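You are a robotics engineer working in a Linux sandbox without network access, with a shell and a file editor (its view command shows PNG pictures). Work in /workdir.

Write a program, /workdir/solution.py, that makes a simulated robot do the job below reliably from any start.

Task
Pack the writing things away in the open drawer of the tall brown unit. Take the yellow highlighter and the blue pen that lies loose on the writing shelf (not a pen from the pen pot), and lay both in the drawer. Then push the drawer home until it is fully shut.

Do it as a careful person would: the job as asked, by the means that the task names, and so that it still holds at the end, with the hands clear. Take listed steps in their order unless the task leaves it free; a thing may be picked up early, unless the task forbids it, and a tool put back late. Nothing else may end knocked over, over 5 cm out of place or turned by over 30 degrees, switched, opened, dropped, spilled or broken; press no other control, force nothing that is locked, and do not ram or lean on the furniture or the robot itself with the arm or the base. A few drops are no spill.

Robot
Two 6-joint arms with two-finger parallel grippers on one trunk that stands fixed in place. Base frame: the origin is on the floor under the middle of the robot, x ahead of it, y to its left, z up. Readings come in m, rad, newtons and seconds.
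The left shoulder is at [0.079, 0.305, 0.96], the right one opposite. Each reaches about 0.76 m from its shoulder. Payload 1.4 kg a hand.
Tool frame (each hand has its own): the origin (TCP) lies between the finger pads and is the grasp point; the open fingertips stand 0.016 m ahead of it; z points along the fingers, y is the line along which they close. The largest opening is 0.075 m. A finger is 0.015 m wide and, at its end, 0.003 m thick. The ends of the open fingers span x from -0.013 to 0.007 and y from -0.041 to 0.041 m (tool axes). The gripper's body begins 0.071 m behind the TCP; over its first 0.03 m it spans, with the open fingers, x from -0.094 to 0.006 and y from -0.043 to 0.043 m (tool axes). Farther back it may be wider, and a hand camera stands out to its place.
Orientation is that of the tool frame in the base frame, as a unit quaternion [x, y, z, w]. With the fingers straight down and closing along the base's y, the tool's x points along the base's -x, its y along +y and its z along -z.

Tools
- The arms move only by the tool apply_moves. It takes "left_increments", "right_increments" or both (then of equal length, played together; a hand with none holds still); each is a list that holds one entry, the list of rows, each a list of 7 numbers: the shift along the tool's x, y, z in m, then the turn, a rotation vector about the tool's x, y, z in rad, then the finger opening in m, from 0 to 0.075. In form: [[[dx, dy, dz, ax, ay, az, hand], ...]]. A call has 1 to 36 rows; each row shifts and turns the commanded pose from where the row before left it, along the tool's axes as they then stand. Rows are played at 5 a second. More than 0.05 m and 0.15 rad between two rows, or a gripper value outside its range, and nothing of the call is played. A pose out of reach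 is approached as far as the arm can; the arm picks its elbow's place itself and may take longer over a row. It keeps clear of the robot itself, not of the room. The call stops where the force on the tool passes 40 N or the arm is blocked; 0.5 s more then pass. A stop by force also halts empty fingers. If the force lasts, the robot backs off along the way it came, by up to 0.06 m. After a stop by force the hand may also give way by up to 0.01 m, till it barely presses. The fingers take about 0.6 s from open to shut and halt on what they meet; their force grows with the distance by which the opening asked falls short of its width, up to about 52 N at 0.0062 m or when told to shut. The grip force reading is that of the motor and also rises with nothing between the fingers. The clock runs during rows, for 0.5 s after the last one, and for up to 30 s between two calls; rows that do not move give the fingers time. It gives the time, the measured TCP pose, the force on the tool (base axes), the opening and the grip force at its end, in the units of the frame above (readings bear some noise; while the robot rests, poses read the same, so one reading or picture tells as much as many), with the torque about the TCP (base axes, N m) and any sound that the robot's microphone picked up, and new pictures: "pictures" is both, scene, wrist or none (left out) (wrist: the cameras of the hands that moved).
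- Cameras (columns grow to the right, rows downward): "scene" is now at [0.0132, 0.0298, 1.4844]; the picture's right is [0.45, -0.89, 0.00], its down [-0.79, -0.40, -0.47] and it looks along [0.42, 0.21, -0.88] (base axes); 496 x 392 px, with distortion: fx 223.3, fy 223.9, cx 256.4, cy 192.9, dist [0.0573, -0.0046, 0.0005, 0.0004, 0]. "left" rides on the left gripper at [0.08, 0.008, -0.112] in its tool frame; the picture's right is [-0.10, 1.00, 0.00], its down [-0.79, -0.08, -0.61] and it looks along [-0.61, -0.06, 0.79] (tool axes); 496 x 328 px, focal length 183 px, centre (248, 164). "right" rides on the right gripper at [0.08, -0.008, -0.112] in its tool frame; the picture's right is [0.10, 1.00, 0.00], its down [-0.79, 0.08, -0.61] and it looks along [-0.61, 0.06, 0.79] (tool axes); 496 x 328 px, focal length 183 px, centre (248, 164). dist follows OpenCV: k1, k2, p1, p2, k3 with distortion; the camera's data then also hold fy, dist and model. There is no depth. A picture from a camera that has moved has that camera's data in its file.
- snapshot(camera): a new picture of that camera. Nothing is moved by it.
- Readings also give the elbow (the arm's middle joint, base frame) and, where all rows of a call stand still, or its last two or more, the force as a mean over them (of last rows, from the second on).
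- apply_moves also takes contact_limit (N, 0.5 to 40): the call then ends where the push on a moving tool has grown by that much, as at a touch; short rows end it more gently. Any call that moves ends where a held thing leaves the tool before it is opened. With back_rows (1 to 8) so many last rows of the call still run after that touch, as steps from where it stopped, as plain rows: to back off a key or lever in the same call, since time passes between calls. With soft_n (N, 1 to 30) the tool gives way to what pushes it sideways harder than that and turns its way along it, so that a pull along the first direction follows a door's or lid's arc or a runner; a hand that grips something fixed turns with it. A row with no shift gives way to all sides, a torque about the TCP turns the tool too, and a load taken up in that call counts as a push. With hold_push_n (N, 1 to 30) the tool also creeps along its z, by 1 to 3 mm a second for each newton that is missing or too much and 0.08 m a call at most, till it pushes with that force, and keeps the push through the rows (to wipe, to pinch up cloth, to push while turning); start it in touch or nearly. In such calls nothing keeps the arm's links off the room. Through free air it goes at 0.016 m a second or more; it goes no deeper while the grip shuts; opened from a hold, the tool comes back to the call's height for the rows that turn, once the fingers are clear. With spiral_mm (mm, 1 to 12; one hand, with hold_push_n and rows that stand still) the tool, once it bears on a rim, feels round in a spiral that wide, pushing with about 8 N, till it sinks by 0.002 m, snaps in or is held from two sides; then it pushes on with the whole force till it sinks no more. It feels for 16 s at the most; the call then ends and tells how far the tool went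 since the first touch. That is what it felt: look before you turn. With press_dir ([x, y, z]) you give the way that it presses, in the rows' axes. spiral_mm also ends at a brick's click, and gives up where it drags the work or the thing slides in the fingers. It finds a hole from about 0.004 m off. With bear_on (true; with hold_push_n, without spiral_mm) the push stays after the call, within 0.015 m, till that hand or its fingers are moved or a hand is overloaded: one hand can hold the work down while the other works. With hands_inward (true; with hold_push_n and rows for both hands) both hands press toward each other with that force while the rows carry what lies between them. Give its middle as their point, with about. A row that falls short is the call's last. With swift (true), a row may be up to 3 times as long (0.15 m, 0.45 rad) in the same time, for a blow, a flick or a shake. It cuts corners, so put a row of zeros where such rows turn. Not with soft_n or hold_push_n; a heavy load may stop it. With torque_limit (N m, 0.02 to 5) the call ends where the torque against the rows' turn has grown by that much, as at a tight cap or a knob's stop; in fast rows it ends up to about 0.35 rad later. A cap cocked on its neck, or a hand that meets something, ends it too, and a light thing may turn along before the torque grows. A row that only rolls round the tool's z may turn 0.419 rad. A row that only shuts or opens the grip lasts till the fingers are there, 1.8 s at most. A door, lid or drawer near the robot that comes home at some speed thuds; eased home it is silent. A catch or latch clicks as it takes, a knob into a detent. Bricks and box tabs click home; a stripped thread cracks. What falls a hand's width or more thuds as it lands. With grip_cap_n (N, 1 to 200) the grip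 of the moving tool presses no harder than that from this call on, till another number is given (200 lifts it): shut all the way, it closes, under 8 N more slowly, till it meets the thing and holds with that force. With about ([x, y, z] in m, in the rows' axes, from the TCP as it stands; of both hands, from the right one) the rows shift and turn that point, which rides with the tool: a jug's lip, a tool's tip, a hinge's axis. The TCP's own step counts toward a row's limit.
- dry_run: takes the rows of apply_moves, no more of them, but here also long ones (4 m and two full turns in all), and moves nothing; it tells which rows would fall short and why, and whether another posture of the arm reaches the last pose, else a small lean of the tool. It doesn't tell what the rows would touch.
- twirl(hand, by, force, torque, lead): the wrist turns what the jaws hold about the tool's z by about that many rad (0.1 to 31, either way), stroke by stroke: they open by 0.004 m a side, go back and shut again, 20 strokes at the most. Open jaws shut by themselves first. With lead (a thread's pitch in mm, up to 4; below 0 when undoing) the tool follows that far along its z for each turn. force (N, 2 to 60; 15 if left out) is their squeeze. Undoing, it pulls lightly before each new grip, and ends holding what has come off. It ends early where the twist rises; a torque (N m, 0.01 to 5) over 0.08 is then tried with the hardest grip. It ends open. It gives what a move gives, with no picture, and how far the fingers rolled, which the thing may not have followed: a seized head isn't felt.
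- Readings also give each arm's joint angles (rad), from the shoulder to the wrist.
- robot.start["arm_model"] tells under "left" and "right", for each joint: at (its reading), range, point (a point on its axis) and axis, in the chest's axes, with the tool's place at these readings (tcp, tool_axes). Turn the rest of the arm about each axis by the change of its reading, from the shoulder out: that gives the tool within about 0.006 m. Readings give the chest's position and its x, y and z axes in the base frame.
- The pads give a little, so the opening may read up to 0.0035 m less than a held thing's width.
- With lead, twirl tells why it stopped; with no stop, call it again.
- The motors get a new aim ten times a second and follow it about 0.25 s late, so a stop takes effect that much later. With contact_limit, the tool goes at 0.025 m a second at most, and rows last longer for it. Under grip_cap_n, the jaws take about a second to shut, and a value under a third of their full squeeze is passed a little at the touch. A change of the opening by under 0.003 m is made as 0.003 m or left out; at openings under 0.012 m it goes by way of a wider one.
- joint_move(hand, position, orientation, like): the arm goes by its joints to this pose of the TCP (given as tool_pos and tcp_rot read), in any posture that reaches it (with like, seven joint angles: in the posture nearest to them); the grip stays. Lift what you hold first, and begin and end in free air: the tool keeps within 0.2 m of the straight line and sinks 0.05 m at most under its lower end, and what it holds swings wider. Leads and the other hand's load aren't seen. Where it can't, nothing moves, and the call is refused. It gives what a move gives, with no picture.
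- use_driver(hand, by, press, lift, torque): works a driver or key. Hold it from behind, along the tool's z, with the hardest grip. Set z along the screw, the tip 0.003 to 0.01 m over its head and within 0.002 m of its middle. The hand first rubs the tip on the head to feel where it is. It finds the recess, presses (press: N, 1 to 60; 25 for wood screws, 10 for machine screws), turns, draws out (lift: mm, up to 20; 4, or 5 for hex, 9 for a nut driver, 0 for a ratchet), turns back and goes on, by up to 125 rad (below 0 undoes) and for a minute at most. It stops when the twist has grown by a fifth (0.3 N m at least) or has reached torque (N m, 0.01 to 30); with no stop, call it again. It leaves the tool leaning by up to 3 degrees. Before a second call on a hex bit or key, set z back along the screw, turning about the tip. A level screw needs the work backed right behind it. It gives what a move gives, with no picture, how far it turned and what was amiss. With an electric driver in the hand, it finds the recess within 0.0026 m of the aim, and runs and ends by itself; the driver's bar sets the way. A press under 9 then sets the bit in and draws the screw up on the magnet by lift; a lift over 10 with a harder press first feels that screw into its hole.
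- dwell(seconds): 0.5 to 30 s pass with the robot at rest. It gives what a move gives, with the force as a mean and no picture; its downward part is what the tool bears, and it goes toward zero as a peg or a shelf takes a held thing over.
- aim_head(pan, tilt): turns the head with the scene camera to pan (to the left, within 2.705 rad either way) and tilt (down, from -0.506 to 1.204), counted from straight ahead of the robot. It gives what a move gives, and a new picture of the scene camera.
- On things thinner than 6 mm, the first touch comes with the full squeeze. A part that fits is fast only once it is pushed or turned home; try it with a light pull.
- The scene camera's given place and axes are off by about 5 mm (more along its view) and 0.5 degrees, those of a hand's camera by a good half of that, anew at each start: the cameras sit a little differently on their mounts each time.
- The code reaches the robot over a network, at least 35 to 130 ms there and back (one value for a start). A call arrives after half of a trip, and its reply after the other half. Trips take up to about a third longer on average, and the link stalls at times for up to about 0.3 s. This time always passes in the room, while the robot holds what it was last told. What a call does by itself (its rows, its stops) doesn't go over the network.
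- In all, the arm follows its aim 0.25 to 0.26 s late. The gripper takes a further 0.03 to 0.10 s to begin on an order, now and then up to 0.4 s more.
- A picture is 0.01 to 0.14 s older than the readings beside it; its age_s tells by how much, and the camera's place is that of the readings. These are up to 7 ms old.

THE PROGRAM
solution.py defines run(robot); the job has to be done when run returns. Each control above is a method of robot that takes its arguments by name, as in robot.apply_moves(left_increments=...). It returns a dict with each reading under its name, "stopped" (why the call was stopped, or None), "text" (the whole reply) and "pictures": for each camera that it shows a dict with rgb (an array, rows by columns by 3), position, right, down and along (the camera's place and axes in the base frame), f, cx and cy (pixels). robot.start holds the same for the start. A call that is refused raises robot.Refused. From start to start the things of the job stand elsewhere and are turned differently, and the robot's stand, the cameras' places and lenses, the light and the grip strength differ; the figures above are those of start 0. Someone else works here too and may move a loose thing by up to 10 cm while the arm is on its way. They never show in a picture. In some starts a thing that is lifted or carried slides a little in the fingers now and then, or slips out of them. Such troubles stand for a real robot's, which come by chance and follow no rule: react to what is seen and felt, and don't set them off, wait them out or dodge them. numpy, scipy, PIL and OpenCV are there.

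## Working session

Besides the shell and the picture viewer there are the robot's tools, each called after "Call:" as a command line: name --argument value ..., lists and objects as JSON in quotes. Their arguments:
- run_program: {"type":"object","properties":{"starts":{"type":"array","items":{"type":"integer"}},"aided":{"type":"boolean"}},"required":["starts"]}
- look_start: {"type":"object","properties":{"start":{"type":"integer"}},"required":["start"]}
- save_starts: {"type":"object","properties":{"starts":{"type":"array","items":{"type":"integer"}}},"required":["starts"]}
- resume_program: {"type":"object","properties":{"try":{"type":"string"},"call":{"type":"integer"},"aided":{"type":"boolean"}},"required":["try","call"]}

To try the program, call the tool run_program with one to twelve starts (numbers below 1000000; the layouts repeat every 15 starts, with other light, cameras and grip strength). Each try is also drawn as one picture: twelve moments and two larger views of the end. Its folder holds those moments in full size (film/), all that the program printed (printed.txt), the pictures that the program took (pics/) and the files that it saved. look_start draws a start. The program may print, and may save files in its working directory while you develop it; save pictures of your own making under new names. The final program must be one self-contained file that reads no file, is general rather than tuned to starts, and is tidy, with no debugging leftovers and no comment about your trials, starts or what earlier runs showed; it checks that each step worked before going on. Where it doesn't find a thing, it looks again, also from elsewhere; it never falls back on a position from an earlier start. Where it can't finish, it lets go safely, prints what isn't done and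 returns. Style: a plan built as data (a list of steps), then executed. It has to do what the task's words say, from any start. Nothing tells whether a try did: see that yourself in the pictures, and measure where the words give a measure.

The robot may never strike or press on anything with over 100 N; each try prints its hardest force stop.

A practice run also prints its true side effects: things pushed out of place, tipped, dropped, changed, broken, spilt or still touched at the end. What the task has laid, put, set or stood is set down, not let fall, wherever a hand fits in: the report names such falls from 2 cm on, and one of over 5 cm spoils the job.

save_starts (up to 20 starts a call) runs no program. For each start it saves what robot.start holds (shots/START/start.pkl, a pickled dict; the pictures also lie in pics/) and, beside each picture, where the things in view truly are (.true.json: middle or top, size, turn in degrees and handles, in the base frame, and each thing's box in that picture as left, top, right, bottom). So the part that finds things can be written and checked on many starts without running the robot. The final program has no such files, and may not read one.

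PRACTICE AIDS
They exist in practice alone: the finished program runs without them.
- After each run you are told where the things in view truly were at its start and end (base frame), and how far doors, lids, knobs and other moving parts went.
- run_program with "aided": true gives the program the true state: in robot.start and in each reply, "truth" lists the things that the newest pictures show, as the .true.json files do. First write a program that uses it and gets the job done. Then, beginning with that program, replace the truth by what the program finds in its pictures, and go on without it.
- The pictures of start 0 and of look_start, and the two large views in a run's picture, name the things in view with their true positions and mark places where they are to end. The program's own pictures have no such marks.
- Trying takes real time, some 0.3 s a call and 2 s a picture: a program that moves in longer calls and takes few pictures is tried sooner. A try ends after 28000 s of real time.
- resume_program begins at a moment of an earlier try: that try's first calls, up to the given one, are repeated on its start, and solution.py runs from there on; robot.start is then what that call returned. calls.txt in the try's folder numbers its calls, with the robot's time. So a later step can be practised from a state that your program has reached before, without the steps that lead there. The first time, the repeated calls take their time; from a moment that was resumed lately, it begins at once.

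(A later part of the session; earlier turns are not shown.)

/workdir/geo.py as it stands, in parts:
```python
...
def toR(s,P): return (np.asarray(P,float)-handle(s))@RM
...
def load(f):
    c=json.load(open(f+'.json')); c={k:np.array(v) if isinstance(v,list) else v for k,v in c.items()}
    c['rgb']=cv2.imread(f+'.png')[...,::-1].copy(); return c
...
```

View /workdir/start0/pics/000_scene.png

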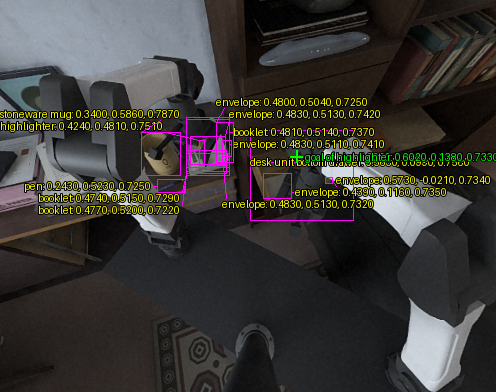

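```bash
cd /workdir && python3 lv.py 011_start8 '' 90; cat tv3.py; cat geo.py
```

```text
== take the right hand out of the view
2 r t4 rows 17 [-0.529 -0.139  1.   ] head -30 lean -0 pitch 0 w 0.0316 F [3.7, -2.1, 2.7]   
== look for the furniture
   room [0.018 0.    0.   ] 45.5 gap 0.188 mug None
== take the left hand out of the view
5 l t10 rows 10 [0.034 0.625 0.959] head 50 lean 0 pitch -0 w 0.0321 F [-1.2, -2.8, -1.4]   
== measure the drawer
   room [0.018 0.    0.   ] 45.5 gap 0.188 mug [0.162 0.516 0.72 ]
== find the highlighter
8 l t12 rows 2 [0.036 0.625 0.96 ] head 50 lean 0 pitch 0 w 0.0379 F [-1.3, -3.4, -1.8]   
   see highlighter [0.173 0.37  0.738] ang 44 L 0.110 W 0.021 c 0.30 true [0.138 0.368 0.751] 45.0
== bring the hand over the highlighter
11 l t18 rows 12 [0.168 0.372 0.888] head 44 lean -0 pitch 10 w 0.0379 F [-4.0, -1.1, -1.3]   
   see highlighter [0.155 0.361 0.738] ang 228 L 0.121 W 0.018 c 0.49 true [0.138 0.368 0.751] 45.0
14 l t21 rows 6 [0.156 0.361 0.828] head 48 lean -0 pitch 11 w 0.0379 F [-0.5, 0.6, 0.9]   
   see highlighter [0.157 0.366 0.738] ang 228 L 0.124 W 0.018 c 0.50 true [0.138 0.368 0.751] 45.0
17 l t23 rows 4 [0.153 0.363 0.786] head 48 lean 0 pitch 10 w 0.0379 F [0.5, -0.5, 1.6]   
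   see highlighter [0.161 0.37  0.738] ang 228 L 0.130 W 0.018 c 0.50 true [0.138 0.368 0.751] 45.0
== pick up the highlighter
20 l t26 rows 3 [0.155 0.37  0.778] head 47 lean 0 pitch 10 w 0.0379 F [-0.8, -2.1, -0.2]   
21 l t28 rows 19 [0.157 0.369 0.761] head 47 lean 0 pitch 10 w 0.0379 F [0.4, -0.7, 0.9] 6 stopped in row 10 (left hand): touch; the  
22 l t30 rows 13 [0.156 0.37  0.762] head 47 lean 0 pitch 10 w 0.0379 F [0.0, 0.5, 0.4] 9 stopped in row 6 (left hand): touch; the c 
   see highlighter [0.152 0.37  0.753] ang 228 L 0.117 W 0.015 c 0.46 true [0.138 0.368 0.751] 45.0
24 l t31 rows 1 [0.155 0.37  0.762] head 47 lean 0 pitch 10 w 0.0379 F [0.8, 1.1, -1.1]   
25 l t32 rows 4 [0.156 0.37  0.762] head 47 lean 0 pitch 10 w 0.0160 F [2.6, 0.7, -0.2]   
26 l t34 rows 3 [0.153 0.371 0.788] head 47 lean 0 pitch 9 w 0.0160 F [0.8, -0.6, -1.9]   
== carry the highlighter to the drawer
28 l t44 rows 28 [-0.07   0.061  0.888] head -46 lean 13 pitch 11 w 0.0158 F [-3.6, 3.4, -0.8]   
   see highlighter [-0.068  0.064  0.88 ] ang 133 L 0.118 W 0.016 c 0.44 true [-0.061  0.073  0.881] -50.0
== lay the highlighter in the drawer
31 l t49 rows 12 [-0.054  0.065  0.788] head -44 lean 15 pitch 10 w 0.0158 F [-4.1, 2.8, 1.5]   
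32 l t53 rows 17 [-0.053  0.062  0.754] head -44 lean 15 pitch 10 w 0.0158 F [0.2, 0.3, 0.9] 6 stopped in row 17 (left hand): touch; the  
33 l t55 rows 4 [-0.05   0.061  0.756] head -44 lean 16 pitch 10 w 0.0287 F [0.3, -0.9, 1.2]   
34 l t56 rows 4 [-0.053  0.067  0.784] head -45 lean 15 pitch 9 w 0.0288 F [-1.2, 1.4, -3.3]   
36 l t60 rows 5 [-0.075  0.061  0.886] head -47 lean 13 pitch 10 w 0.0288 F [-2.0, 0.8, -2.7]   
== see the highlighter in the drawer
   see highlighter [-0.055  0.065  0.743] ang 137 L 0.114 W 0.019 c 0.46 true [-0.043  0.074  0.742] -47.0
== find the pen
39 l t69 rows 26 [0.034 0.626 0.953] head 50 lean -1 pitch 0 w 0.0318 F [0.1, -2.5, -0.5]   
   see pen 
   see pen 
   see pen [0.045 0.588 0.738] ang 145 L 0.080 W 0.010 c 0.49 true [0.034 0.581 0.725] 141.0
== bring the hand over the pen
43 l t76 rows 15 [0.046 0.582 0.886] head 144 lean 1 pitch 15 w 0.0318 F [-0.2, 1.2, 0.6]   
   see pen [0.054 0.546 0.738] ang 324 L 0.080 W 0.010 c 0.50 true [0.034 0.581 0.725] 141.0
46 l t78 rows 4 [0.05  0.563 0.884] head 144 lean 3 pitch 1 w 0.0318 F [1.9, 0.7, 0.4]   
   see pen [0.044 0.588 0.738] ang 145 L 0.080 W 0.010 c 0.49 true [0.034 0.581 0.725] 141.0
49 l t81 rows 4 [0.046 0.582 0.886] head 144 lean 3 pitch 14 w 0.0318 F [-0.2, 2.4, -0.1]   
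   see pen [0.054 0.546 0.738] ang 324 L 0.080 W 0.010 c 0.54 true [0.034 0.581 0.725] 141.0
52 l t83 rows 4 [0.051 0.561 0.883] head 144 lean 3 pitch 1 w 0.0318 F [0.4, -3.2, -0.6]   
   see pen [0.043 0.587 0.738] ang 144 L 0.080 W 0.010 c 0.49 true [0.034 0.581 0.725] 141.0
55 l t86 rows 4 [0.046 0.584 0.885] head 144 lean 3 pitch 14 w 0.0318 F [-0.1, 2.2, 0.9]   
   see pen [0.054 0.546 0.738] ang 324 L 0.081 W 0.010 c 0.53 true [0.034 0.581 0.725] 141.0
58 l t88 rows 4 [0.049 0.562 0.885] head 144 lean 0 pitch 1 w 0.0318 F [2.0, 3.1, 0.9]   
   see pen [0.044 0.588 0.738] ang 145 L 0.080 W 0.009 c 0.49 true [0.034 0.581 0.725] 141.0
61 l t91 rows 4 [0.044 0.582 0.882] head 144 lean 3 pitch 14 w 0.0318 F [-1.2, -0.5, -2.1]   
   see pen [0.053 0.545 0.738] ang 324 L 0.080 W 0.010 c 0.51 true [0.034 0.581 0.725] 141.0
64 l t93 rows 4 [0.052 0.562 0.887] head 144 lean 3 pitch 1 w 0.0318 F [-0.2, -3.1, -0.3]   
   see pen [0.043 0.587 0.738] ang 145 L 0.079 W 0.010 c 0.49 true [0.034 0.581 0.725] 141.0
67 l t96 rows 4 [0.047 0.584 0.885] head 144 lean 3 pitch 14 w 0.0318 F [1.3, 4.9, 0.5]   
   see pen [0.054 0.546 0.738] ang 324 L 0.080 W 0.010 c 0.52 true [0.034 0.581 0.725] 141.0
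70 l t98 rows 4 [0.051 0.563 0.885] head 144 lean 0 pitch 1 w 0.0318 F [2.0, 2.2, 1.6]   
   see pen [0.044 0.588 0.738] ang 145 L 0.080 W 0.010 c 0.51 true [0.034 0.581 0.725] 141.0
73 l t100 rows 4 [0.043 0.581 0.882] head 144 lean 3 pitch 14 w 0.0318 F [-1.5, 0.8, -0.8]   
   see pen [0.053 0.546 0.738] ang 324 L 0.080 W 0.010 c 0.50 true [0.034 0.581 0.725] 141.0
76 l t103 rows 4 [0.052 0.562 0.886] head 144 lean 3 pitch 1 w 0.0318 F [-0.8, -3.2, -0.7]   
   see pen [0.043 0.588 0.738] ang 144 L 0.080 W 0.010 c 0.50 true [0.034 0.581 0.725] 141.0
   ('fail', 'bring the hand over the pen', 'the pen does not lie still')
== find the pen
79 l t107 rows 15 [0.037 0.625 0.959] head 50 lean -0 pitch 0 w 0.0318 F [-0.2, -1.8, -1.3]   
   see pen 
   see pen 
   see pen [0.045 0.587 0.738] ang 145 L 0.079 W 0.010 c 0.48 true [0.034 0.581 0.725] 141.0
== bring the hand over the pen
83 l t114 rows 15 [0.047 0.583 0.886] head 144 lean 3 pitch 15 w 0.0318 F [-1.3, 1.1, -0.2]   
   see pen [0.053 0.546 0.738] ang 324 L 0.080 W 0.009 c 0.50 true [0.034 0.581 0.725] 141.0
86 l t116 rows 4 [0.05  0.563 0.885] head 144 lean 3 pitch 1 w 0.0318 F [0.4, -1.3, -0.3]   
   see pen [0.043 0.588 0.738] ang 145 L 0.080 W 0.010 c 0.50 true [0.034 0.581 0.725] 141.0
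89 l t119 rows 4 [0.046 0.583 0.885] head 144 lean 3 pitch 14 w 0.0318 F [-0.1, 1.5, -1.5]   
   see pen [0.053 0.546 0.738] ang 324 L 0.080 W 0.010 c 0.54 true [0.034 0.581 0.725] 141.0
92 l t121 rows 4 [0.049 0.562 0.885] head 144 lean 3 pitch 1 w 0.0318 F [0.5, -1.2, 0.2]   
   see pen [0.043 0.587 0.738] ang 144 L 0.081 W 0.010 c 0.51 true [0.034 0.581 0.725] 141.0
95 l t124 rows 4 [0.046 0.583 0.884] head 144 lean 3 pitch 14 w 0.0318 F [1.1, 1.8, 0.1]   
   see pen [0.054 0.546 0.738] ang 324 L 0.080 W 0.009 c 0.52 true [0.034 0.581 0.725] 141.0
98 l t126 rows 4 [0.05  0.563 0.884] head 144 lean 3 pitch 1 w 0.0318 F [1.4, -4.9, 0.0]   
   see pen [0.043 0.587 0.738] ang 145 L 0.080 W 0.009 c 0.50 true [0.034 0.581 0.725] 141.0
101 l t129 rows 4 [0.046 0.583 0.885] head 144 lean 3 pitch 14 w 0.0318 F [0.6, 1.9, 0.1]   
   see pen [0.053 0.546 0.738] ang 324 L 0.080 W 0.010 c 0.53 true [0.034 0.581 0.725] 141.0
104 l t131 rows 4 [0.049 0.563 0.885] head 144 lean 3 pitch 1 w 0.0318 F [1.5, -1.4, -1.1]   
   see pen [0.043 0.587 0.738] ang 145 L 0.080 W 0.010 c 0.51 true [0.034 0.581 0.725] 141.0
from tv import *
def pics():
    for f in sorted(glob.glob('runs/008_*/log.pkl')+glob.glob('runs/006_*/log.pkl')+glob.glob('runs/01[1-9]_*/log.pkl')):
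        s=int(re.search(r'start(\d+)',f)[1]); L=pickle.load(open(f,'rb')); T={}; last=None; n=0
        for e in L:
            r=e[-1]
            if r is None: continue
            if 'left_tool_pos' in r: last=r
            tr=r.get('truth') or []
            for t in (tr['things'] if isinstance(tr,dict) else tr):
                if t['name']=='pen' and t.get('tilt',0)<30: T['pen']=t
            for cam,pic in (r.get('pictures') or {}).items():
                if cam!='right' and 'pen' in T: n+=1; yield s,n,cam,pic,last,T['pen']
ims=[]; seen=set()
for s,n,cam,pic,r,t in pics():
    key=(s,cam,*np.round(pic['position']/0.03))
    if key in seen: continue
    seen.add(key)
    lc=log_colours(pic,grey(cam,r)); v=vivid_blue(*lc); y=t['yaw']*DEG
    b=spot_bar(pic,v,Bar(np.array(t['centre']),0,0.1,0.1),0.08,0.011,0.003)
    if b.contrast<0.12: continue
    o=outline_bar(pic,v,b,(0.025,0.012),0.001); ang=o.angle+np.pi*(np.cos(o.angle-y)<0)
    al=o.length/2+0.028+ticks(0.014,0.002); out=[]
    for sg in (1,-1):
        V=np.array([top_view(pic,c,o.centre,ang,sg*al,ticks(0.009,0.003)) for c in lc]); w=V[0]-V[2]
        d=np.minimum(w[0],w[-1])-w[2:5].min(0)
        e=np.minimum(np.linalg.norm(V[:,2:5]-V[:,:1],axis=0),np.linalg.norm(V[:,2:5]-V[:,-1:],axis=0)).max(0)
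        out+=[np.median(d),np.median(e)]
    print(s,n,cam,'z %.2f w %.3f L %.3f'%(r['left_tool_pos'][2],r['left_grip_width'],o.length),'chroma %.2f %.2f  any %.2f %.2f'%(out[0],out[2],out[1],out[3]),'BADc'*(out[0]<out[2]).item(),'BADa'*(out[1]<out[3]).item())
    im=np.dstack([top_view(pic,(255*(pic['rgb'][...,k]/255.)**.6).astype(np.float32),o.centre,ang,ticks(0.11,0.0007),ticks(0.018,0.0007)) for k in (2,1,0)]).astype(np.uint8)
    cv2.putText(im,f'{s} {n}',(2,12),0,0.4,(0,255,255)); ims.append(im)
ims+=[ims[0]*0]*(-len(ims)%5)
cv2.imwrite('view/a.png',np.vstack([np.hstack(ims[i:i+5]) for i in range(0,len(ims),5)]))
import json,pickle,numpy as np,cv2
def handle(s):
    for c in ['scene','left','right']:
        for t in json.load(open(f'/workdir/shots/{s%15}/pics/000_{c}.true.json'))['things']:
            if t['name']=='desk unit bottom drawer': return np.array(t['handles'][0][:2]+[0])
RM=np.array([[1,-1,0],[1,1,0],[0,0,2**.5]])/2**.5
def toB(s,P): return np.asarray(P,float)@RM.T+handle(s)
def toR(s,P): return (np.asarray(P,float)-handle(s))@RM
def axes(c): return np.array([c['right'],c['down'],c['along']],float)
def K(c): return np.array([[c['f'],0,c['cx']],[0,c.get('fy',c['f']),c['cy']],[0,0,1.]])
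def proj(c,P):
    X=(np.asarray(P,float).reshape(-1,3)-c['position'])@axes(c).T
    return cv2.projectPoints(X,np.zeros(3),np.zeros(3),K(c),np.array(c.get('dist',np.zeros(5)),float))[0].reshape(-1,2)
def ray(c,px):
    n=cv2.undistortPoints(np.array(px,float).reshape(-1,1,2),K(c),np.array(c.get('dist',np.zeros(5)),float)).reshape(-1,2)
    return np.c_[n,np.ones(len(n))]@axes(c)
def onplane(s,c,px,ax,val):
    o=toR(s,c['position']); r=ray(c,px)@RM
    return o+r*((val-o[ax])/r[:,ax])[:,None]
def load(f):
    c=json.load(open(f+'.json')); c={k:np.array(v) if isinstance(v,list) else v for k,v in c.items()}
    c['rgb']=cv2.imread(f+'.png')[...,::-1].copy(); return c
def gam(rgb,g=0.6): return (255*(rgb/255.)**g).astype(np.uint8)
def rect(s,c,ax,val,r0,r1,res=0.001):
    A,B=np.meshgrid(np.arange(r0[0],r0[1],res*np.sign(r0[1]-r0[0])),np.arange(r1[0],r1[1],res*np.sign(r1[1]-r1[0])))
    if ax==2: P=np.stack([B,A,0*A+val],-1)
    elif ax==0: P=np.stack([0*A+val,A,B],-1)
    else: P=np.stack([A,0*A+val,B],-1)
    px=proj(c,toB(s,P.reshape(-1,3))).reshape(*A.shape,2).astype(np.float32)
    im=cv2.remap(gam(c['rgb'])[...,::-1].copy(),px[...,0],px[...,1],cv2.INTER_CUBIC)
    for v in np.arange(-2,2,0.05):
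        x=int(round((v-r0[0])/res*np.sign(r0[1]-r0[0]))); y=int(round((v-r1[0])/res*np.sign(r1[1]-r1[0])))
        if 0<=x<im.shape[1]: im[::4,x]=(255,255,0); cv2.putText(im,'%.2f'%v,(x-14,im.shape[0]-4),0,0.35,(255,255,255),1)
        if 0<=y<im.shape[0]: im[y,::4]=(255,255,0); cv2.putText(im,'%.2f'%v,(0,y+3),0,0.35,(255,255,255),1)
    return im
```

```bash
cd /workdir && cat tv.py | head -30; python3 tv3.py | head -70; python3 lv.py 011_start12 'pen' 60
```

```text
import pickle,glob,re,sys,time,numpy as np
exec(open('src/a_head.py').read()); exec(open('src/b_vision.py').read())
from geo import toR,toB,handle
np.set_printoptions(precision=3,suppress=True,linewidth=170)
PL=np.array([[x,y,0.86] for x in np.arange(0.04,0.15,0.02) for y in np.arange(-0.15,0.2,0.02)])
GR=np.array([[x,y,z] for x in (0.0,) for y in np.arange(-0.03,0.031,0.005) for z in np.arange(-0.09,-0.06,0.005)])
def grey(cam,r):
    if cam=='scene': return PL
    return GR@Rotation.from_quat(r[cam+'_tcp_rot']).as_matrix().T+r[cam+'_tool_pos']
if __name__=='__main__':
  ims=[]
  for f in sorted(glob.glob('runs/00[468]_*/log.pkl')):
    s=int(re.search(r'start(\d+)',f)[1]); L=pickle.load(open(f,'rb'))
    for i,(tag,r) in enumerate(L):
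        pic=(r.get('pictures') or {}).get('scene')
        if pic is None or i==0: continue
        t=time.time(); lc=log_colours(pic,PL); v=pale_wood(*lc)
        b=spot_bar(pic,v,Bar(np.array([0.55,0.05,0.82]),0.,0.5,0.7),0.40,0.185,0.006); o=outline_bar(pic,lc[1],b,(0.04,0.035),0.002)
        m=spot_upright(pic,cream_glaze(*lc),Bar(toB(s,[0.224+0.165,0.56,0.72]),45*DEG,0.33,0.6),0.135,0.054)
        print(f[5:16],i,'drawer',toR(s,b.centre)[:2],toR(s,o.centre)[:2],'ang %.1f L %.3f W %.3f c %.2f'%(o.angle/DEG,o.length,o.width,o.contrast),'mug',toR(s,m.centre)[:2],'%.2f'%m.contrast,'t %.2f'%(time.time()-t))
        if len(ims)<4 and '008' in f and i<8: ims.append(np.hstack([np.clip(g(*lc)*220,0,255).astype(np.uint8) for g in (pale_wood,cream_glaze,vivid_yellow,vivid_blue)]))
  cv2.imwrite('view/a.png',np.vstack(ims[:3]))
0 1 scene z 0.94 w 0.075 L 0.059 chroma 0.04 0.00  any 0.38 0.02  
0 2 left z 0.94 w 0.075 L 0.068 chroma 0.19 0.00  any 0.51 0.00  
0 22 left z 0.90 w 0.034 L 0.083 chroma 0.12 0.00  any 0.40 0.00  
0 23 left z 0.80 w 0.034 L 0.083 chroma 0.16 0.00  any 0.47 0.00  
0 24 left z 0.76 w 0.034 L 0.084 chroma 0.17 0.00  any 0.47 0.00  
0 25 left z 0.74 w 0.034 L 0.085 chroma 0.20 0.00  any 0.72 0.00  
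0 27 left z 0.76 w 0.009 L 0.083 chroma -0.10 0.00  any 0.88 0.00 BADc 
0 28 left z 0.88 w 0.009 L 0.084 chroma -0.07 0.00  any 0.72 0.00 BADc 
0 30 left z 0.88 w 0.009 L 0.081 chroma -0.07 0.00  any 0.52 0.00 BADc 
0 32 left z 0.78 w 0.009 L 0.073 chroma -0.09 0.00  any 0.85 0.00 BADc 
0 33 left z 0.75 w 0.009 L 0.070 chroma -0.10 0.00  any 0.57 0.00 BADc 
11 1 scene z 1.02 w 0.075 L 0.077 chroma 0.05 -0.01  any 0.14 0.10  
11 2 left z 1.02 w 0.075 L 0.083 chroma 0.21 0.00  any 0.40 0.05  
11 3 left z 0.96 w 0.075 L 0.078 chroma 0.20 -0.00  any 0.48 0.07  
11 4 scene z 0.96 w 0.075 L 0.080 chroma 0.02 0.00  any 0.13 0.08  
11 5 left z 0.89 w 0.038 L 0.051 chroma 0.00 -0.22  any 0.11 0.06  
11 12 left z 0.91 w 0.028 L 0.082 chroma 0.21 -0.00  any 0.45 0.06  
11 13 left z 0.89 w 0.031 L 0.082 chroma 0.16 -0.00  any 0.86 0.06  
11 14 left z 0.79 w 0.031 L 0.083 chroma 0.16 0.00  any 0.80 0.07  
11 15 left z 0.76 w 0.031 L 0.084 chroma 0.18 -0.00  any 0.94 0.13  
11 16 left z 0.88 w 0.009 L 0.085 chroma 0.22 -0.41  any 0.79 0.07  
12 1 scene z 1.02 w 0.075 L 0.074 chroma 0.02 -0.00  any 0.29 0.03  
12 2 left z 1.02 w 0.075 L 0.081 chroma 0.17 0.00  any 0.25 0.02  
12 3 left z 0.96 w 0.075 L 0.050 chroma 0.00 0.01  any 0.08 0.03 BADc 
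12 13 left z 0.89 w 0.030 L 0.087 chroma 0.18 0.00  any 0.40 0.05  
12 14 left z 0.80 w 0.030 L 0.087 chroma 0.20 0.00  any 0.41 0.00  
12 15 left z 0.76 w 0.030 L 0.087 chroma 0.18 0.00  any 0.44 0.00  
12 16 left z 0.88 w 0.009 L 0.111 chroma -0.01 -0.00  any 0.67 0.09 BADc 
14 1 scene z 0.97 w 0.075 L 0.082 chroma -0.02 -0.12  any 0.21 0.34  BADa
14 2 left z 0.97 w 0.075 L 0.084 chroma 0.00 -0.27  any 0.69 0.80  BADa
14 3 left z 0.96 w 0.075 L 0.082 chroma 0.23 -0.17  any 0.34 0.88  BADa
14 4 scene z 0.96 w 0.075 L 0.081 chroma -0.02 -0.13  any 0.29 0.33  BADa
14 13 left z 0.89 w 0.031 L 0.085 chroma 0.20 0.07  any 0.57 0.63  BADa
14 14 left z 0.80 w 0.031 L 0.086 chroma 0.15 0.00  any 0.80 0.00  
14 15 left z 0.76 w 0.031 L 0.087 chroma 0.17 0.00  any 0.95 0.00  
14 16 left z 0.88 w 0.009 L 0.098 chroma 0.36 0.01  any 0.66 0.08  
4 1 scene z 1.01 w 0.075 L 0.052 chroma 0.00 -0.01  any 0.02 0.07  BADa
4 2 left z 1.01 w 0.075 L 0.073 chroma 0.13 -0.00  any 0.36 0.02  
4 12 left z 0.92 w 0.028 L 0.032 chroma 0.18 0.00  any 0.99 0.00  
6 1 scene z 0.99 w 0.075 L 0.079 chroma 0.05 0.01  any 0.34 0.10  
6 2 left z 0.99 w 0.075 L 0.086 chroma 0.16 0.00  any 0.38 0.14  
6 3 left z 0.96 w 0.075 L 0.089 chroma 0.15 0.01  any 0.37 0.10  
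6 4 scene z 0.96 w 0.075 L 0.080 chroma 0.07 -0.00  any 0.20 0.07  
6 12 left z 0.91 w 0.028 L 0.048 chroma 0.18 0.00  any 0.50 0.00  
6 13 left z 0.89 w 0.030 L 0.082 chroma 0.16 0.01  any 0.61 0.12  
6 14 left z 0.80 w 0.030 L 0.081 chroma -0.11 0.00  any 0.46 0.00 BADc 
6 15 left z 0.76 w 0.030 L 0.080 chroma 0.19 0.00  any 0.64 0.03  
6 16 left z 0.88 w 0.009 L 0.065 chroma 0.02 0.00  any 0.57 0.04  
8 2 left z 0.99 w 0.075 L 0.082 chroma 0.16 0.01  any 0.85 0.04  
8 3 left z 0.96 w 0.075 L 0.083 chroma 0.19 -0.07  any 0.53 0.14  
12 15 left z 0.89 w 0.032 L 0.086 chroma 0.19 0.00  any 0.39 0.00  
12 16 left z 0.88 w 0.032 L 0.084 chroma 0.00 -0.00  any 0.00 0.05  BADa
12 17 left z 0.89 w 0.032 L 0.084 chroma 0.19 -0.02  any 0.59 0.09  
12 18 left z 0.82 w 0.032 L 0.085 chroma 0.20 -0.00  any 0.35 0.06  
12 19 left z 0.78 w 0.032 L 0.085 chroma 0.20 -0.00  any 0.48 0.07  
12 20 left z 0.75 w 0.032 L 0.088 chroma 0.18 -0.02  any 0.56 0.09  
12 22 left z 0.89 w 0.032 L 0.072 chroma 0.14 0.00  any 0.48 0.00  
12 27 left z 0.89 w 0.032 L 0.073 chroma 0.21 -0.01  any 0.76 0.07  
12 33 left z 0.83 w 0.032 L 0.067 chroma 0.24 -0.01  any 0.86 0.11  
8 13 left z 0.95 w 0.032 L 0.083 chroma 0.17 -0.06  any 0.63 0.14  
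8 14 left z 0.89 w 0.032 L 0.085 chroma 0.07 0.00  any 0.82 0.00  
8 15 left z 0.88 w 0.032 L 0.084 chroma 0.07 -0.00  any 0.94 0.12  
8 19 left z 0.88 w 0.032 L 0.084 chroma 0.09 -0.00  any 0.96 0.11  
8 27 left z 0.96 w 0.032 L 0.083 chroma 0.17 -0.08  any 0.52 0.17  
8 66 left z 0.89 w 0.032 L 0.084 chroma 0.08 0.00  any 0.93 0.00  
== find the pen
57 l t96 rows 25 [-0.115  0.674  0.961] head 50 lean -1 pitch 0 w 0.0320 F [-0.3, -0.2, -1.1]   
   see pen [0.038 0.524 0.738] ang 322 L 0.071 W 0.015 c 0.17 true [0.046 0.523 0.725] -37.0
== bring the hand over the pen
60 l t101 rows 15 [0.037 0.531 0.888] head -38 lean 9 pitch 15 w 0.0320 F [0.4, 1.7, 1.2]   
   see pen [0.044 0.572 0.738] ang 147 L 0.081 W 0.008 c 0.47 true [0.046 0.523 0.725] -37.0
63 l t109 rows 29 [0.041 0.574 0.883] head 146 lean -3 pitch 5 w 0.0320 F [-1.2, -2.3, 0.0]   
   see pen [0.068 0.526 0.738] ang 328 L 0.079 W 0.010 c 0.51 true [0.046 0.523 0.725] -37.0
66 l t112 rows 4 [0.057 0.558 0.89 ] head 148 lean -6 pitch -14 w 0.0320 F [-0.3, -0.8, 1.6]   
   see pen [0.065 0.524 0.738] ang 328 L 0.081 W 0.010 c 0.49 true [0.046 0.523 0.725] -37.0
69 l t115 rows 6 [0.048 0.561 0.823] head 148 lean -5 pitch -14 w 0.0320 F [-0.2, 0.5, 1.3]   
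   see pen [0.063 0.527 0.738] ang 327 L 0.080 W 0.010 c 0.51 true [0.046 0.523 0.725] -37.0
72 l t118 rows 6 [0.05  0.555 0.782] head 148 lean -5 pitch -15 w 0.0320 F [-1.5, -3.0, 1.0]   
   see pen [0.061 0.528 0.738] ang 327 L 0.080 W 0.009 c 0.51 true [0.046 0.523 0.725] -37.0
== pick up the pen
75 l t122 rows 9 [0.055 0.557 0.78 ] head 147 lean -6 pitch -15 w 0.0320 F [-1.1, -2.1, 0.6]   
76 l t126 rows 19 [0.059 0.557 0.746] head 147 lean -6 pitch -15 w 0.0320 F [-0.2, 2.4, 0.1] 6 stopped in row 15 (left hand): touch; the  
77 l t128 rows 8 [0.058 0.557 0.746] head 148 lean -6 pitch -16 w 0.0320 F [-0.5, 1.2, -0.6] 9 stopped in row 5 (left hand): touch; the c 
   see pen [0.06  0.53  0.737] ang 328 L 0.080 W 0.009 c 0.49 true [0.046 0.523 0.725] -37.0
79 l t129 rows 1 [0.057 0.557 0.746] head 148 lean -6 pitch -16 w 0.0320 F [-0.2, 2.3, -1.0]   
80 l t130 rows 4 [0.056 0.556 0.746] head 148 lean -6 pitch -15 w 0.0097 F [-0.8, 2.0, -0.3]   
81 l t132 rows 5 [0.053 0.555 0.786] head 148 lean -5 pitch -15 w 0.0097 F [0.3, -0.2, -3.0]   
== carry the pen to the drawer
   ('fail', 'carry the pen to the drawer', 'the hand has no room in the drawer')
== find the pen
83 l t135 rows 4 [0.054 0.558 0.791] head 147 lean -6 pitch -15 w 0.0097 F [-1.7, -1.7, 0.7]   
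84 l t139 rows 23 [0.059 0.558 0.745] head 147 lean -7 pitch -15 w 0.0088 F [0.5, 2.5, 0.0] 6 stopped in row 19 (left hand): touch; the  
85 l t141 rows 8 [0.057 0.557 0.745] head 148 lean -7 pitch -15 w 0.0088 F [-0.4, 0.7, 0.5] 9 stopped in row 5 (left hand): touch; the c 
86 l t142 rows 4 [0.062 0.558 0.746] head 148 lean -8 pitch -15 w 0.0315 F [0.1, 1.3, -0.3]   
87 l t144 rows 5 [0.055 0.555 0.789] head 148 lean -6 pitch -15 w 0.0318 F [0.0, 1.0, -1.9]   
89 l t148 rows 16 [-0.111  0.672  0.962] head 50 lean -0 pitch 0 w 0.0318 F [-0.4, -3.1, -2.4]   
   see pen [0.04  0.524 0.738] ang 324 L 0.070 W 0.015 c 0.14 true [0.048 0.524 0.726] -38.0
== bring the hand over the pen
92 l t154 rows 14 [0.037 0.534 0.889] head -35 lean 13 pitch 9 w 0.0318 F [0.7, 0.0, 0.1]   
   see pen [0.054 0.53  0.738] ang 328 L 0.083 W 0.010 c 0.33 true [0.048 0.524 0.726] -38.0
95 l t163 rows 36 [0.009 0.536 0.841] head 85 lean -12 pitch 3 w 0.0318 F [-2.6, -3.1, 1.7]   
96 l t168 rows 19 [0.043 0.559 0.824] head 147 lean -6 pitch -9 w 0.0318 F [-1.0, -1.6, 0.8]   
   see pen [0.067 0.523 0.738] ang 328 L 0.068 W 0.010 c 0.43 true [0.048 0.524 0.726] -38.0
99 l t171 rows 7 [0.057 0.552 0.785] head 148 lean -8 pitch -15 w 0.0318 F [-1.9, -1.9, 1.0]   
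   see pen [0.064 0.522 0.738] ang 327 L 0.068 W 0.010 c 0.44 true [0.048 0.524 0.726] -38.0
== pick up the pen
102 l t176 rows 13 [0.057 0.551 0.779] head 147 lean -9 pitch -15 w 0.0318 F [-2.9, -3.3, 2.2]   
103 l t180 rows 19 [0.061 0.551 0.748] head 147 lean -10 pitch -15 w 0.0315 F [0.2, 0.2, 0.5] 6 stopped in row 14 (left hand): touch; the  
104 l t181 rows 8 [0.059 0.551 0.747] head 147 lean -9 pitch -15 w 0.0318 F [0.0, 0.3, 0.4] 9 stopped in row 5 (left hand): touch; the c 
   see pen [0.062 0.531 0.738] ang 328 L 0.081 W 0.010 c 0.46 true [0.048 0.524 0.726] -38.0
106 l t182 rows 1 [0.06  0.551 0.747] head 147 lean -9 pitch -15 w 0.0318 F [0.1, 1.2, 0.2]   
107 l t184 rows 4 [0.059 0.551 0.747] head 147 lean -9 pitch -15 w 0.0085 F [0.2, -0.3, 1.0]   
108 l t185 rows 5 [0.058 0.549 0.786] head 148 lean -9 pitch -15 w 0.0085 F [0.1, -0.4, -3.4]   
== carry the pen to the drawer
   ('fail', 'carry the pen to the drawer', 'the hand has no room in the drawer')
== find the pen
110 l t188 rows 5 [0.057 0.554 0.79 ] head 147 lean -10 pitch -14 w 0.0085 F [-1.0, -3.6, 3.3]   
111 l t193 rows 23 [0.062 0.553 0.748] head 147 lean -11 pitch -15 w 0.0088 F [-0.4, 0.5, 0.2] 6 stopped in row 19 (left hand): touch; the  
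112 l t194 rows 9 [0.062 0.553 0.747] head 147 lean -10 pitch -15 w 0.0088 F [-0.4, -1.3, 0.0] 9 stopped in row 6 (left hand): touch; the c 
113 l t196 rows 4 [0.066 0.554 0.748] head 147 lean -12 pitch -15 w 0.0318 F [0.4, 0.7, -0.5]   
114 l t198 rows 5 [0.06  0.552 0.79 ] head 147 lean -10 pitch -15 w 0.0318 F [-0.6, 0.6, -2.0]   
116 l t202 rows 16 [-0.112  0.672  0.961] head 50 lean 0 pitch -0 w 0.0318 F [0.3, -0.5, -2.0]   
   see pen [0.046 0.528 0.738] ang 324 L 0.074 W 0.015 c 0.19 true [0.048 0.524 0.726] -38.0
== bring the hand over the pen
119 l t208 rows 15 [0.043 0.551 0.89 ] head 144 lean -7 pitch -9 w 0.0318 F [-0.5, -0.2, 1.1]   
```

View /workdir/view/a.png

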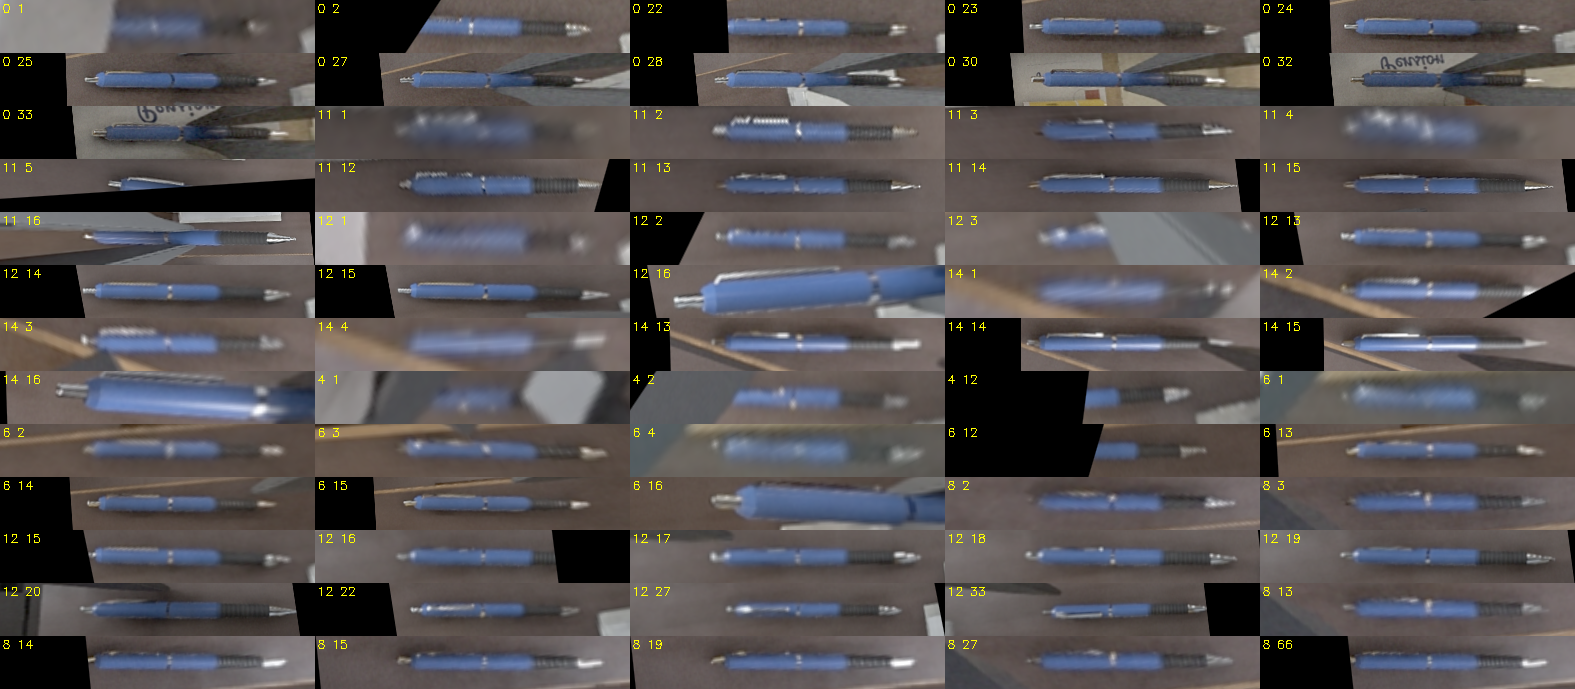

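```bash
cd /workdir && python3 lv.py 011_start12 'lay the high|carry the high' 40; cat tp.py; python3 - <<'E'
import json,glob
from geo import *
np.set_printoptions(precision=3,suppress=True)
for s in range(15):
    T={}
    for c in ['scene','left','right']:
        for t in json.load(open(f'shots/{s}/pics/000_{c}.true.json'))['things']:
            if t['name'] in('pen','highlighter') or 'mug' in t['name']: T.setdefault((t['name'],round(t.get('tilt',0)/30)),t)
    print(s,[(k[0],toR(s,t['centre'])-[.224,0,0],t['yaw'],t['size'] if s==0 else '') for k,t in T.items()])
E
```

```text
== carry the highlighter to the drawer
28 l t45 rows 23 [-0.085  0.075  0.893] head -46 lean 14 pitch 12 w 0.0150 F [-7.6, 4.3, -1.7]   
   see highlighter [-0.081  0.078  0.885] ang 134 L 0.118 W 0.016 c 0.43 true [-0.079  0.08   0.885] -51.0
== lay the highlighter in the drawer
31 l t50 rows 12 [-0.067  0.078  0.787] head -46 lean 15 pitch 9 w 0.0150 F [-5.2, 1.7, 0.4]   
32 l t52 rows 16 [-0.066  0.078  0.784] head -46 lean 15 pitch 9 w 0.0150 F [-4.7, 2.5, -0.5] 6 stopped in row 3 (left hand): touch; the c 
33 l t53 rows 15 [-0.066  0.079  0.776] head -46 lean 15 pitch 9 w 0.0150 F [-9.3, 3.5, 0.2] 9 stopped in row 6 (left hand): touch; the c 
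34 l t55 rows 13 [-0.066  0.078  0.777] head -46 lean 14 pitch 9 w 0.0150 F [-6.6, 3.0, 0.5] 9 stopped in row 3 (left hand): touch; the c 
35 l t56 rows 5 [-0.068  0.081  0.813] head -46 lean 14 pitch 8 w 0.0150 F [-7.2, 4.0, -2.9]   
   ('fail', 'lay the highlighter in the drawer', "the hand does not get down to the drawer's floor")
== carry the highlighter to the drawer
37 l t60 rows 6 [-0.085  0.075  0.887] head -47 lean 14 pitch 11 w 0.0150 F [-2.7, 1.1, -2.4]   
   see highlighter [-0.082  0.078  0.879] ang 134 L 0.117 W 0.016 c 0.42 true [-0.082  0.078  0.879] -52.0
== lay the highlighter in the drawer
40 l t65 rows 12 [-0.069  0.072  0.796] head -45 lean 14 pitch 11 w 0.0150 F [2.0, -0.9, 1.4]   
41 l t66 rows 19 [-0.07   0.073  0.792] head -45 lean 14 pitch 11 w 0.0150 F [-3.2, 1.8, -1.8] 6 stopped in row 3 (left hand): touch; the c 
42 l t67 rows 18 [-0.069  0.071  0.792] head -45 lean 14 pitch 11 w 0.0150 F [-4.2, 2.4, -0.3] 9 stopped in row 5 (left hand): touch; the c 
43 l t69 rows 4 [-0.07   0.075  0.811] head -45 lean 13 pitch 10 w 0.0150 F [0.5, 0.1, -3.6]   
   ('fail', 'lay the highlighter in the drawer', "the hand does not get down to the drawer's floor")
== carry the highlighter to the drawer
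45 l t72 rows 5 [-0.086  0.073  0.898] head -46 lean 14 pitch 13 w 0.0150 F [-5.5, 1.9, -1.8]   
   see highlighter [-0.082  0.075  0.89 ] ang 133 L 0.119 W 0.016 c 0.43 true [-0.082  0.077  0.89 ] -52.0
== lay the highlighter in the drawer
48 l t77 rows 13 [-0.069  0.076  0.786] head -45 lean 14 pitch 10 w 0.0150 F [0.8, -0.5, 0.7]   
49 l t78 rows 16 [-0.069  0.075  0.786] head -45 lean 14 pitch 10 w 0.0150 F [0.1, -0.6, 0.3] 6 stopped in row 2 (left hand): touch; the c 
50 l t82 rows 16 [-0.07   0.075  0.755] head -45 lean 14 pitch 10 w 0.0150 F [-10.1, 4.9, 0.8] 9 stopped in row 16 (left hand): touch; the  
51 l t83 rows 4 [-0.068  0.075  0.756] head -45 lean 14 pitch 11 w 0.0290 F [3.8, -1.5, -0.1]   
52 l t85 rows 4 [-0.07   0.081  0.781] head -45 lean 13 pitch 9 w 0.0290 F [-0.3, -0.1, -1.9]   
54 l t87 rows 5 [-0.086  0.075  0.886] head -47 lean 13 pitch 12 w 0.0290 F [-7.2, 4.3, -3.0]   
import time,numpy as np,sys
for f in 'a_head b_vision c_space'.split(): exec(open(f'src/{f}.py').read())
np.set_printoptions(precision=3,suppress=True,linewidth=190)
def mk(u,v):
    R=Room(level(45*DEG)*(u+0.224)+level(135*DEG)*v,45*DEG,0.186); R.mug=R.place(0.149,0.517,0.72); return R
def P(h,p,he,pi=0,le=0): return posture_of(h,np.array(p,float),hand_rotation(he*DEG,pi*DEG,le*DEG))
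if __name__=='__main__':
  for u,v in [(0.178,-0.328),(0.178,-0.378),(0.178,-0.279),(0.228,-0.378),(0.328,-0.378),(0.328,-0.279),(0.128,-0.378)]:
    R=mk(u,v); pl=Planner('left',R,HAND_WITH_LOAD)
    park=P('left',[0.1,0.52,0.96],50); hl=pl.ease(P('left',R.place(0.138,0.368,0.885),45,10)); dr=pl.ease(P('left',R.place(-0.064,0.08,0.885),-45,10,10))
    print(u,v,'hl',R.local(pose_of('left',hl[None])[0]),hl[3:]/DEG,'dr',R.local(pose_of('left',dr[None])[0]),dr[3:]/DEG)
    for n,a,b in [('park-hl',park,hl),('hl-dr',hl,dr),('dr-park',dr,park)]:
        t=time.time(); rs=pl.routes(a,b); t=time.time()-t
        print('  ',n,len(rs),'t %.1f'%t,pl.distances(between(rs[0],12))[0].min(0) if rs else None)
        if n=='hl-dr' and rs and u<0.2: print(np.c_[R.local(pose_of('left',rs[0])[0]),rs[0]])
0 [('pen', array([0.04 , 0.525, 0.725]), -34.0, [0.142, 0.012, 0.01]), ('highlighter', array([0.138, 0.368, 0.751]), 45.0, [0.122, 0.017, 0.017]), ('stoneware mug', array([0.153, 0.501, 0.787]), -30.0, [0.141, 0.108, 0.135])]
1 [('pen', array([0.04 , 0.564, 0.725]), 147.0, ''), ('highlighter', array([0.138, 0.368, 0.751]), 45.0, ''), ('stoneware mug', array([0.153, 0.501, 0.787]), -30.0, ''), ('pen', array([0.284, 0.627, 0.795]), -17.0, '')]
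2 [('pen', array([0.036, 0.505, 0.725]), 137.0, ''), ('highlighter', array([0.138, 0.368, 0.751]), 45.0, ''), ('stoneware mug', array([0.153, 0.501, 0.787]), -30.0, '')]
3 [('pen', array([0.025, 0.566, 0.725]), -46.0, ''), ('highlighter', array([0.138, 0.368, 0.751]), 45.0, ''), ('stoneware mug', array([0.153, 0.501, 0.787]), -30.0, '')]
4 [('pen', array([0.035, 0.509, 0.725]), -37.0, ''), ('highlighter', array([0.139, 0.368, 0.751]), 45.0, ''), ('stoneware mug', array([0.152, 0.502, 0.787]), -30.0, '')]
5 [('pen', array([0.026, 0.511, 0.725]), -38.0, ''), ('highlighter', array([0.138, 0.368, 0.751]), 45.0, ''), ('stoneware mug', array([0.152, 0.502, 0.787]), -30.0, '')]
6 [('pen', array([0.024, 0.473, 0.725]), -39.0, ''), ('highlighter', array([0.138, 0.368, 0.751]), 45.0, ''), ('stoneware mug', array([0.153, 0.501, 0.787]), -30.0, ''), ('pen', array([0.284, 0.627, 0.795]), -17.0, '')]
7 [('pen', array([0.045, 0.573, 0.725]), -47.0, ''), ('highlighter', array([0.138, 0.368, 0.751]), 45.0, ''), ('stoneware mug', array([0.152, 0.502, 0.787]), -30.0, '')]
8 [('pen', array([0.034, 0.581, 0.725]), 141.0, ''), ('highlighter', array([0.138, 0.368, 0.751]), 45.0, ''), ('pen', array([0.284, 0.628, 0.795]), -17.0, '')]
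9 [('pen', array([0.033, 0.535, 0.725]), -45.0, ''), ('highlighter', array([0.138, 0.368, 0.751]), 45.0, ''), ('stoneware mug', array([0.152, 0.502, 0.787]), -30.0, '')]
10 [('pen', array([0.038, 0.569, 0.725]), 135.0, ''), ('highlighter', array([0.138, 0.368, 0.751]), 45.0, ''), ('stoneware mug', array([0.153, 0.501, 0.787]), -30.0, '')]
11 [('pen', array([0.038, 0.416, 0.725]), 138.0, ''), ('highlighter', array([0.138, 0.368, 0.751]), 45.0, ''), ('stoneware mug', array([0.153, 0.501, 0.787]), -30.0, '')]
12 [('pen', array([0.046, 0.523, 0.725]), -37.0, ''), ('highlighter', array([0.138, 0.368, 0.751]), 45.0, ''), ('stoneware mug', array([0.153, 0.501, 0.787]), -30.0, '')]
13 [('pen', array([0.029, 0.523, 0.725]), -48.0, ''), ('highlighter', array([0.137, 0.368, 0.751]), 45.0, ''), ('stoneware mug', array([0.152, 0.502, 0.787]), -30.0, '')]
14 [('pen', array([0.035, 0.552, 0.725]), 116.0, ''), ('highlighter', array([0.138, 0.368, 0.751]), 45.0, ''), ('stoneware mug', array([0.153, 0.501, 0.787]), -30.0, '')]
```

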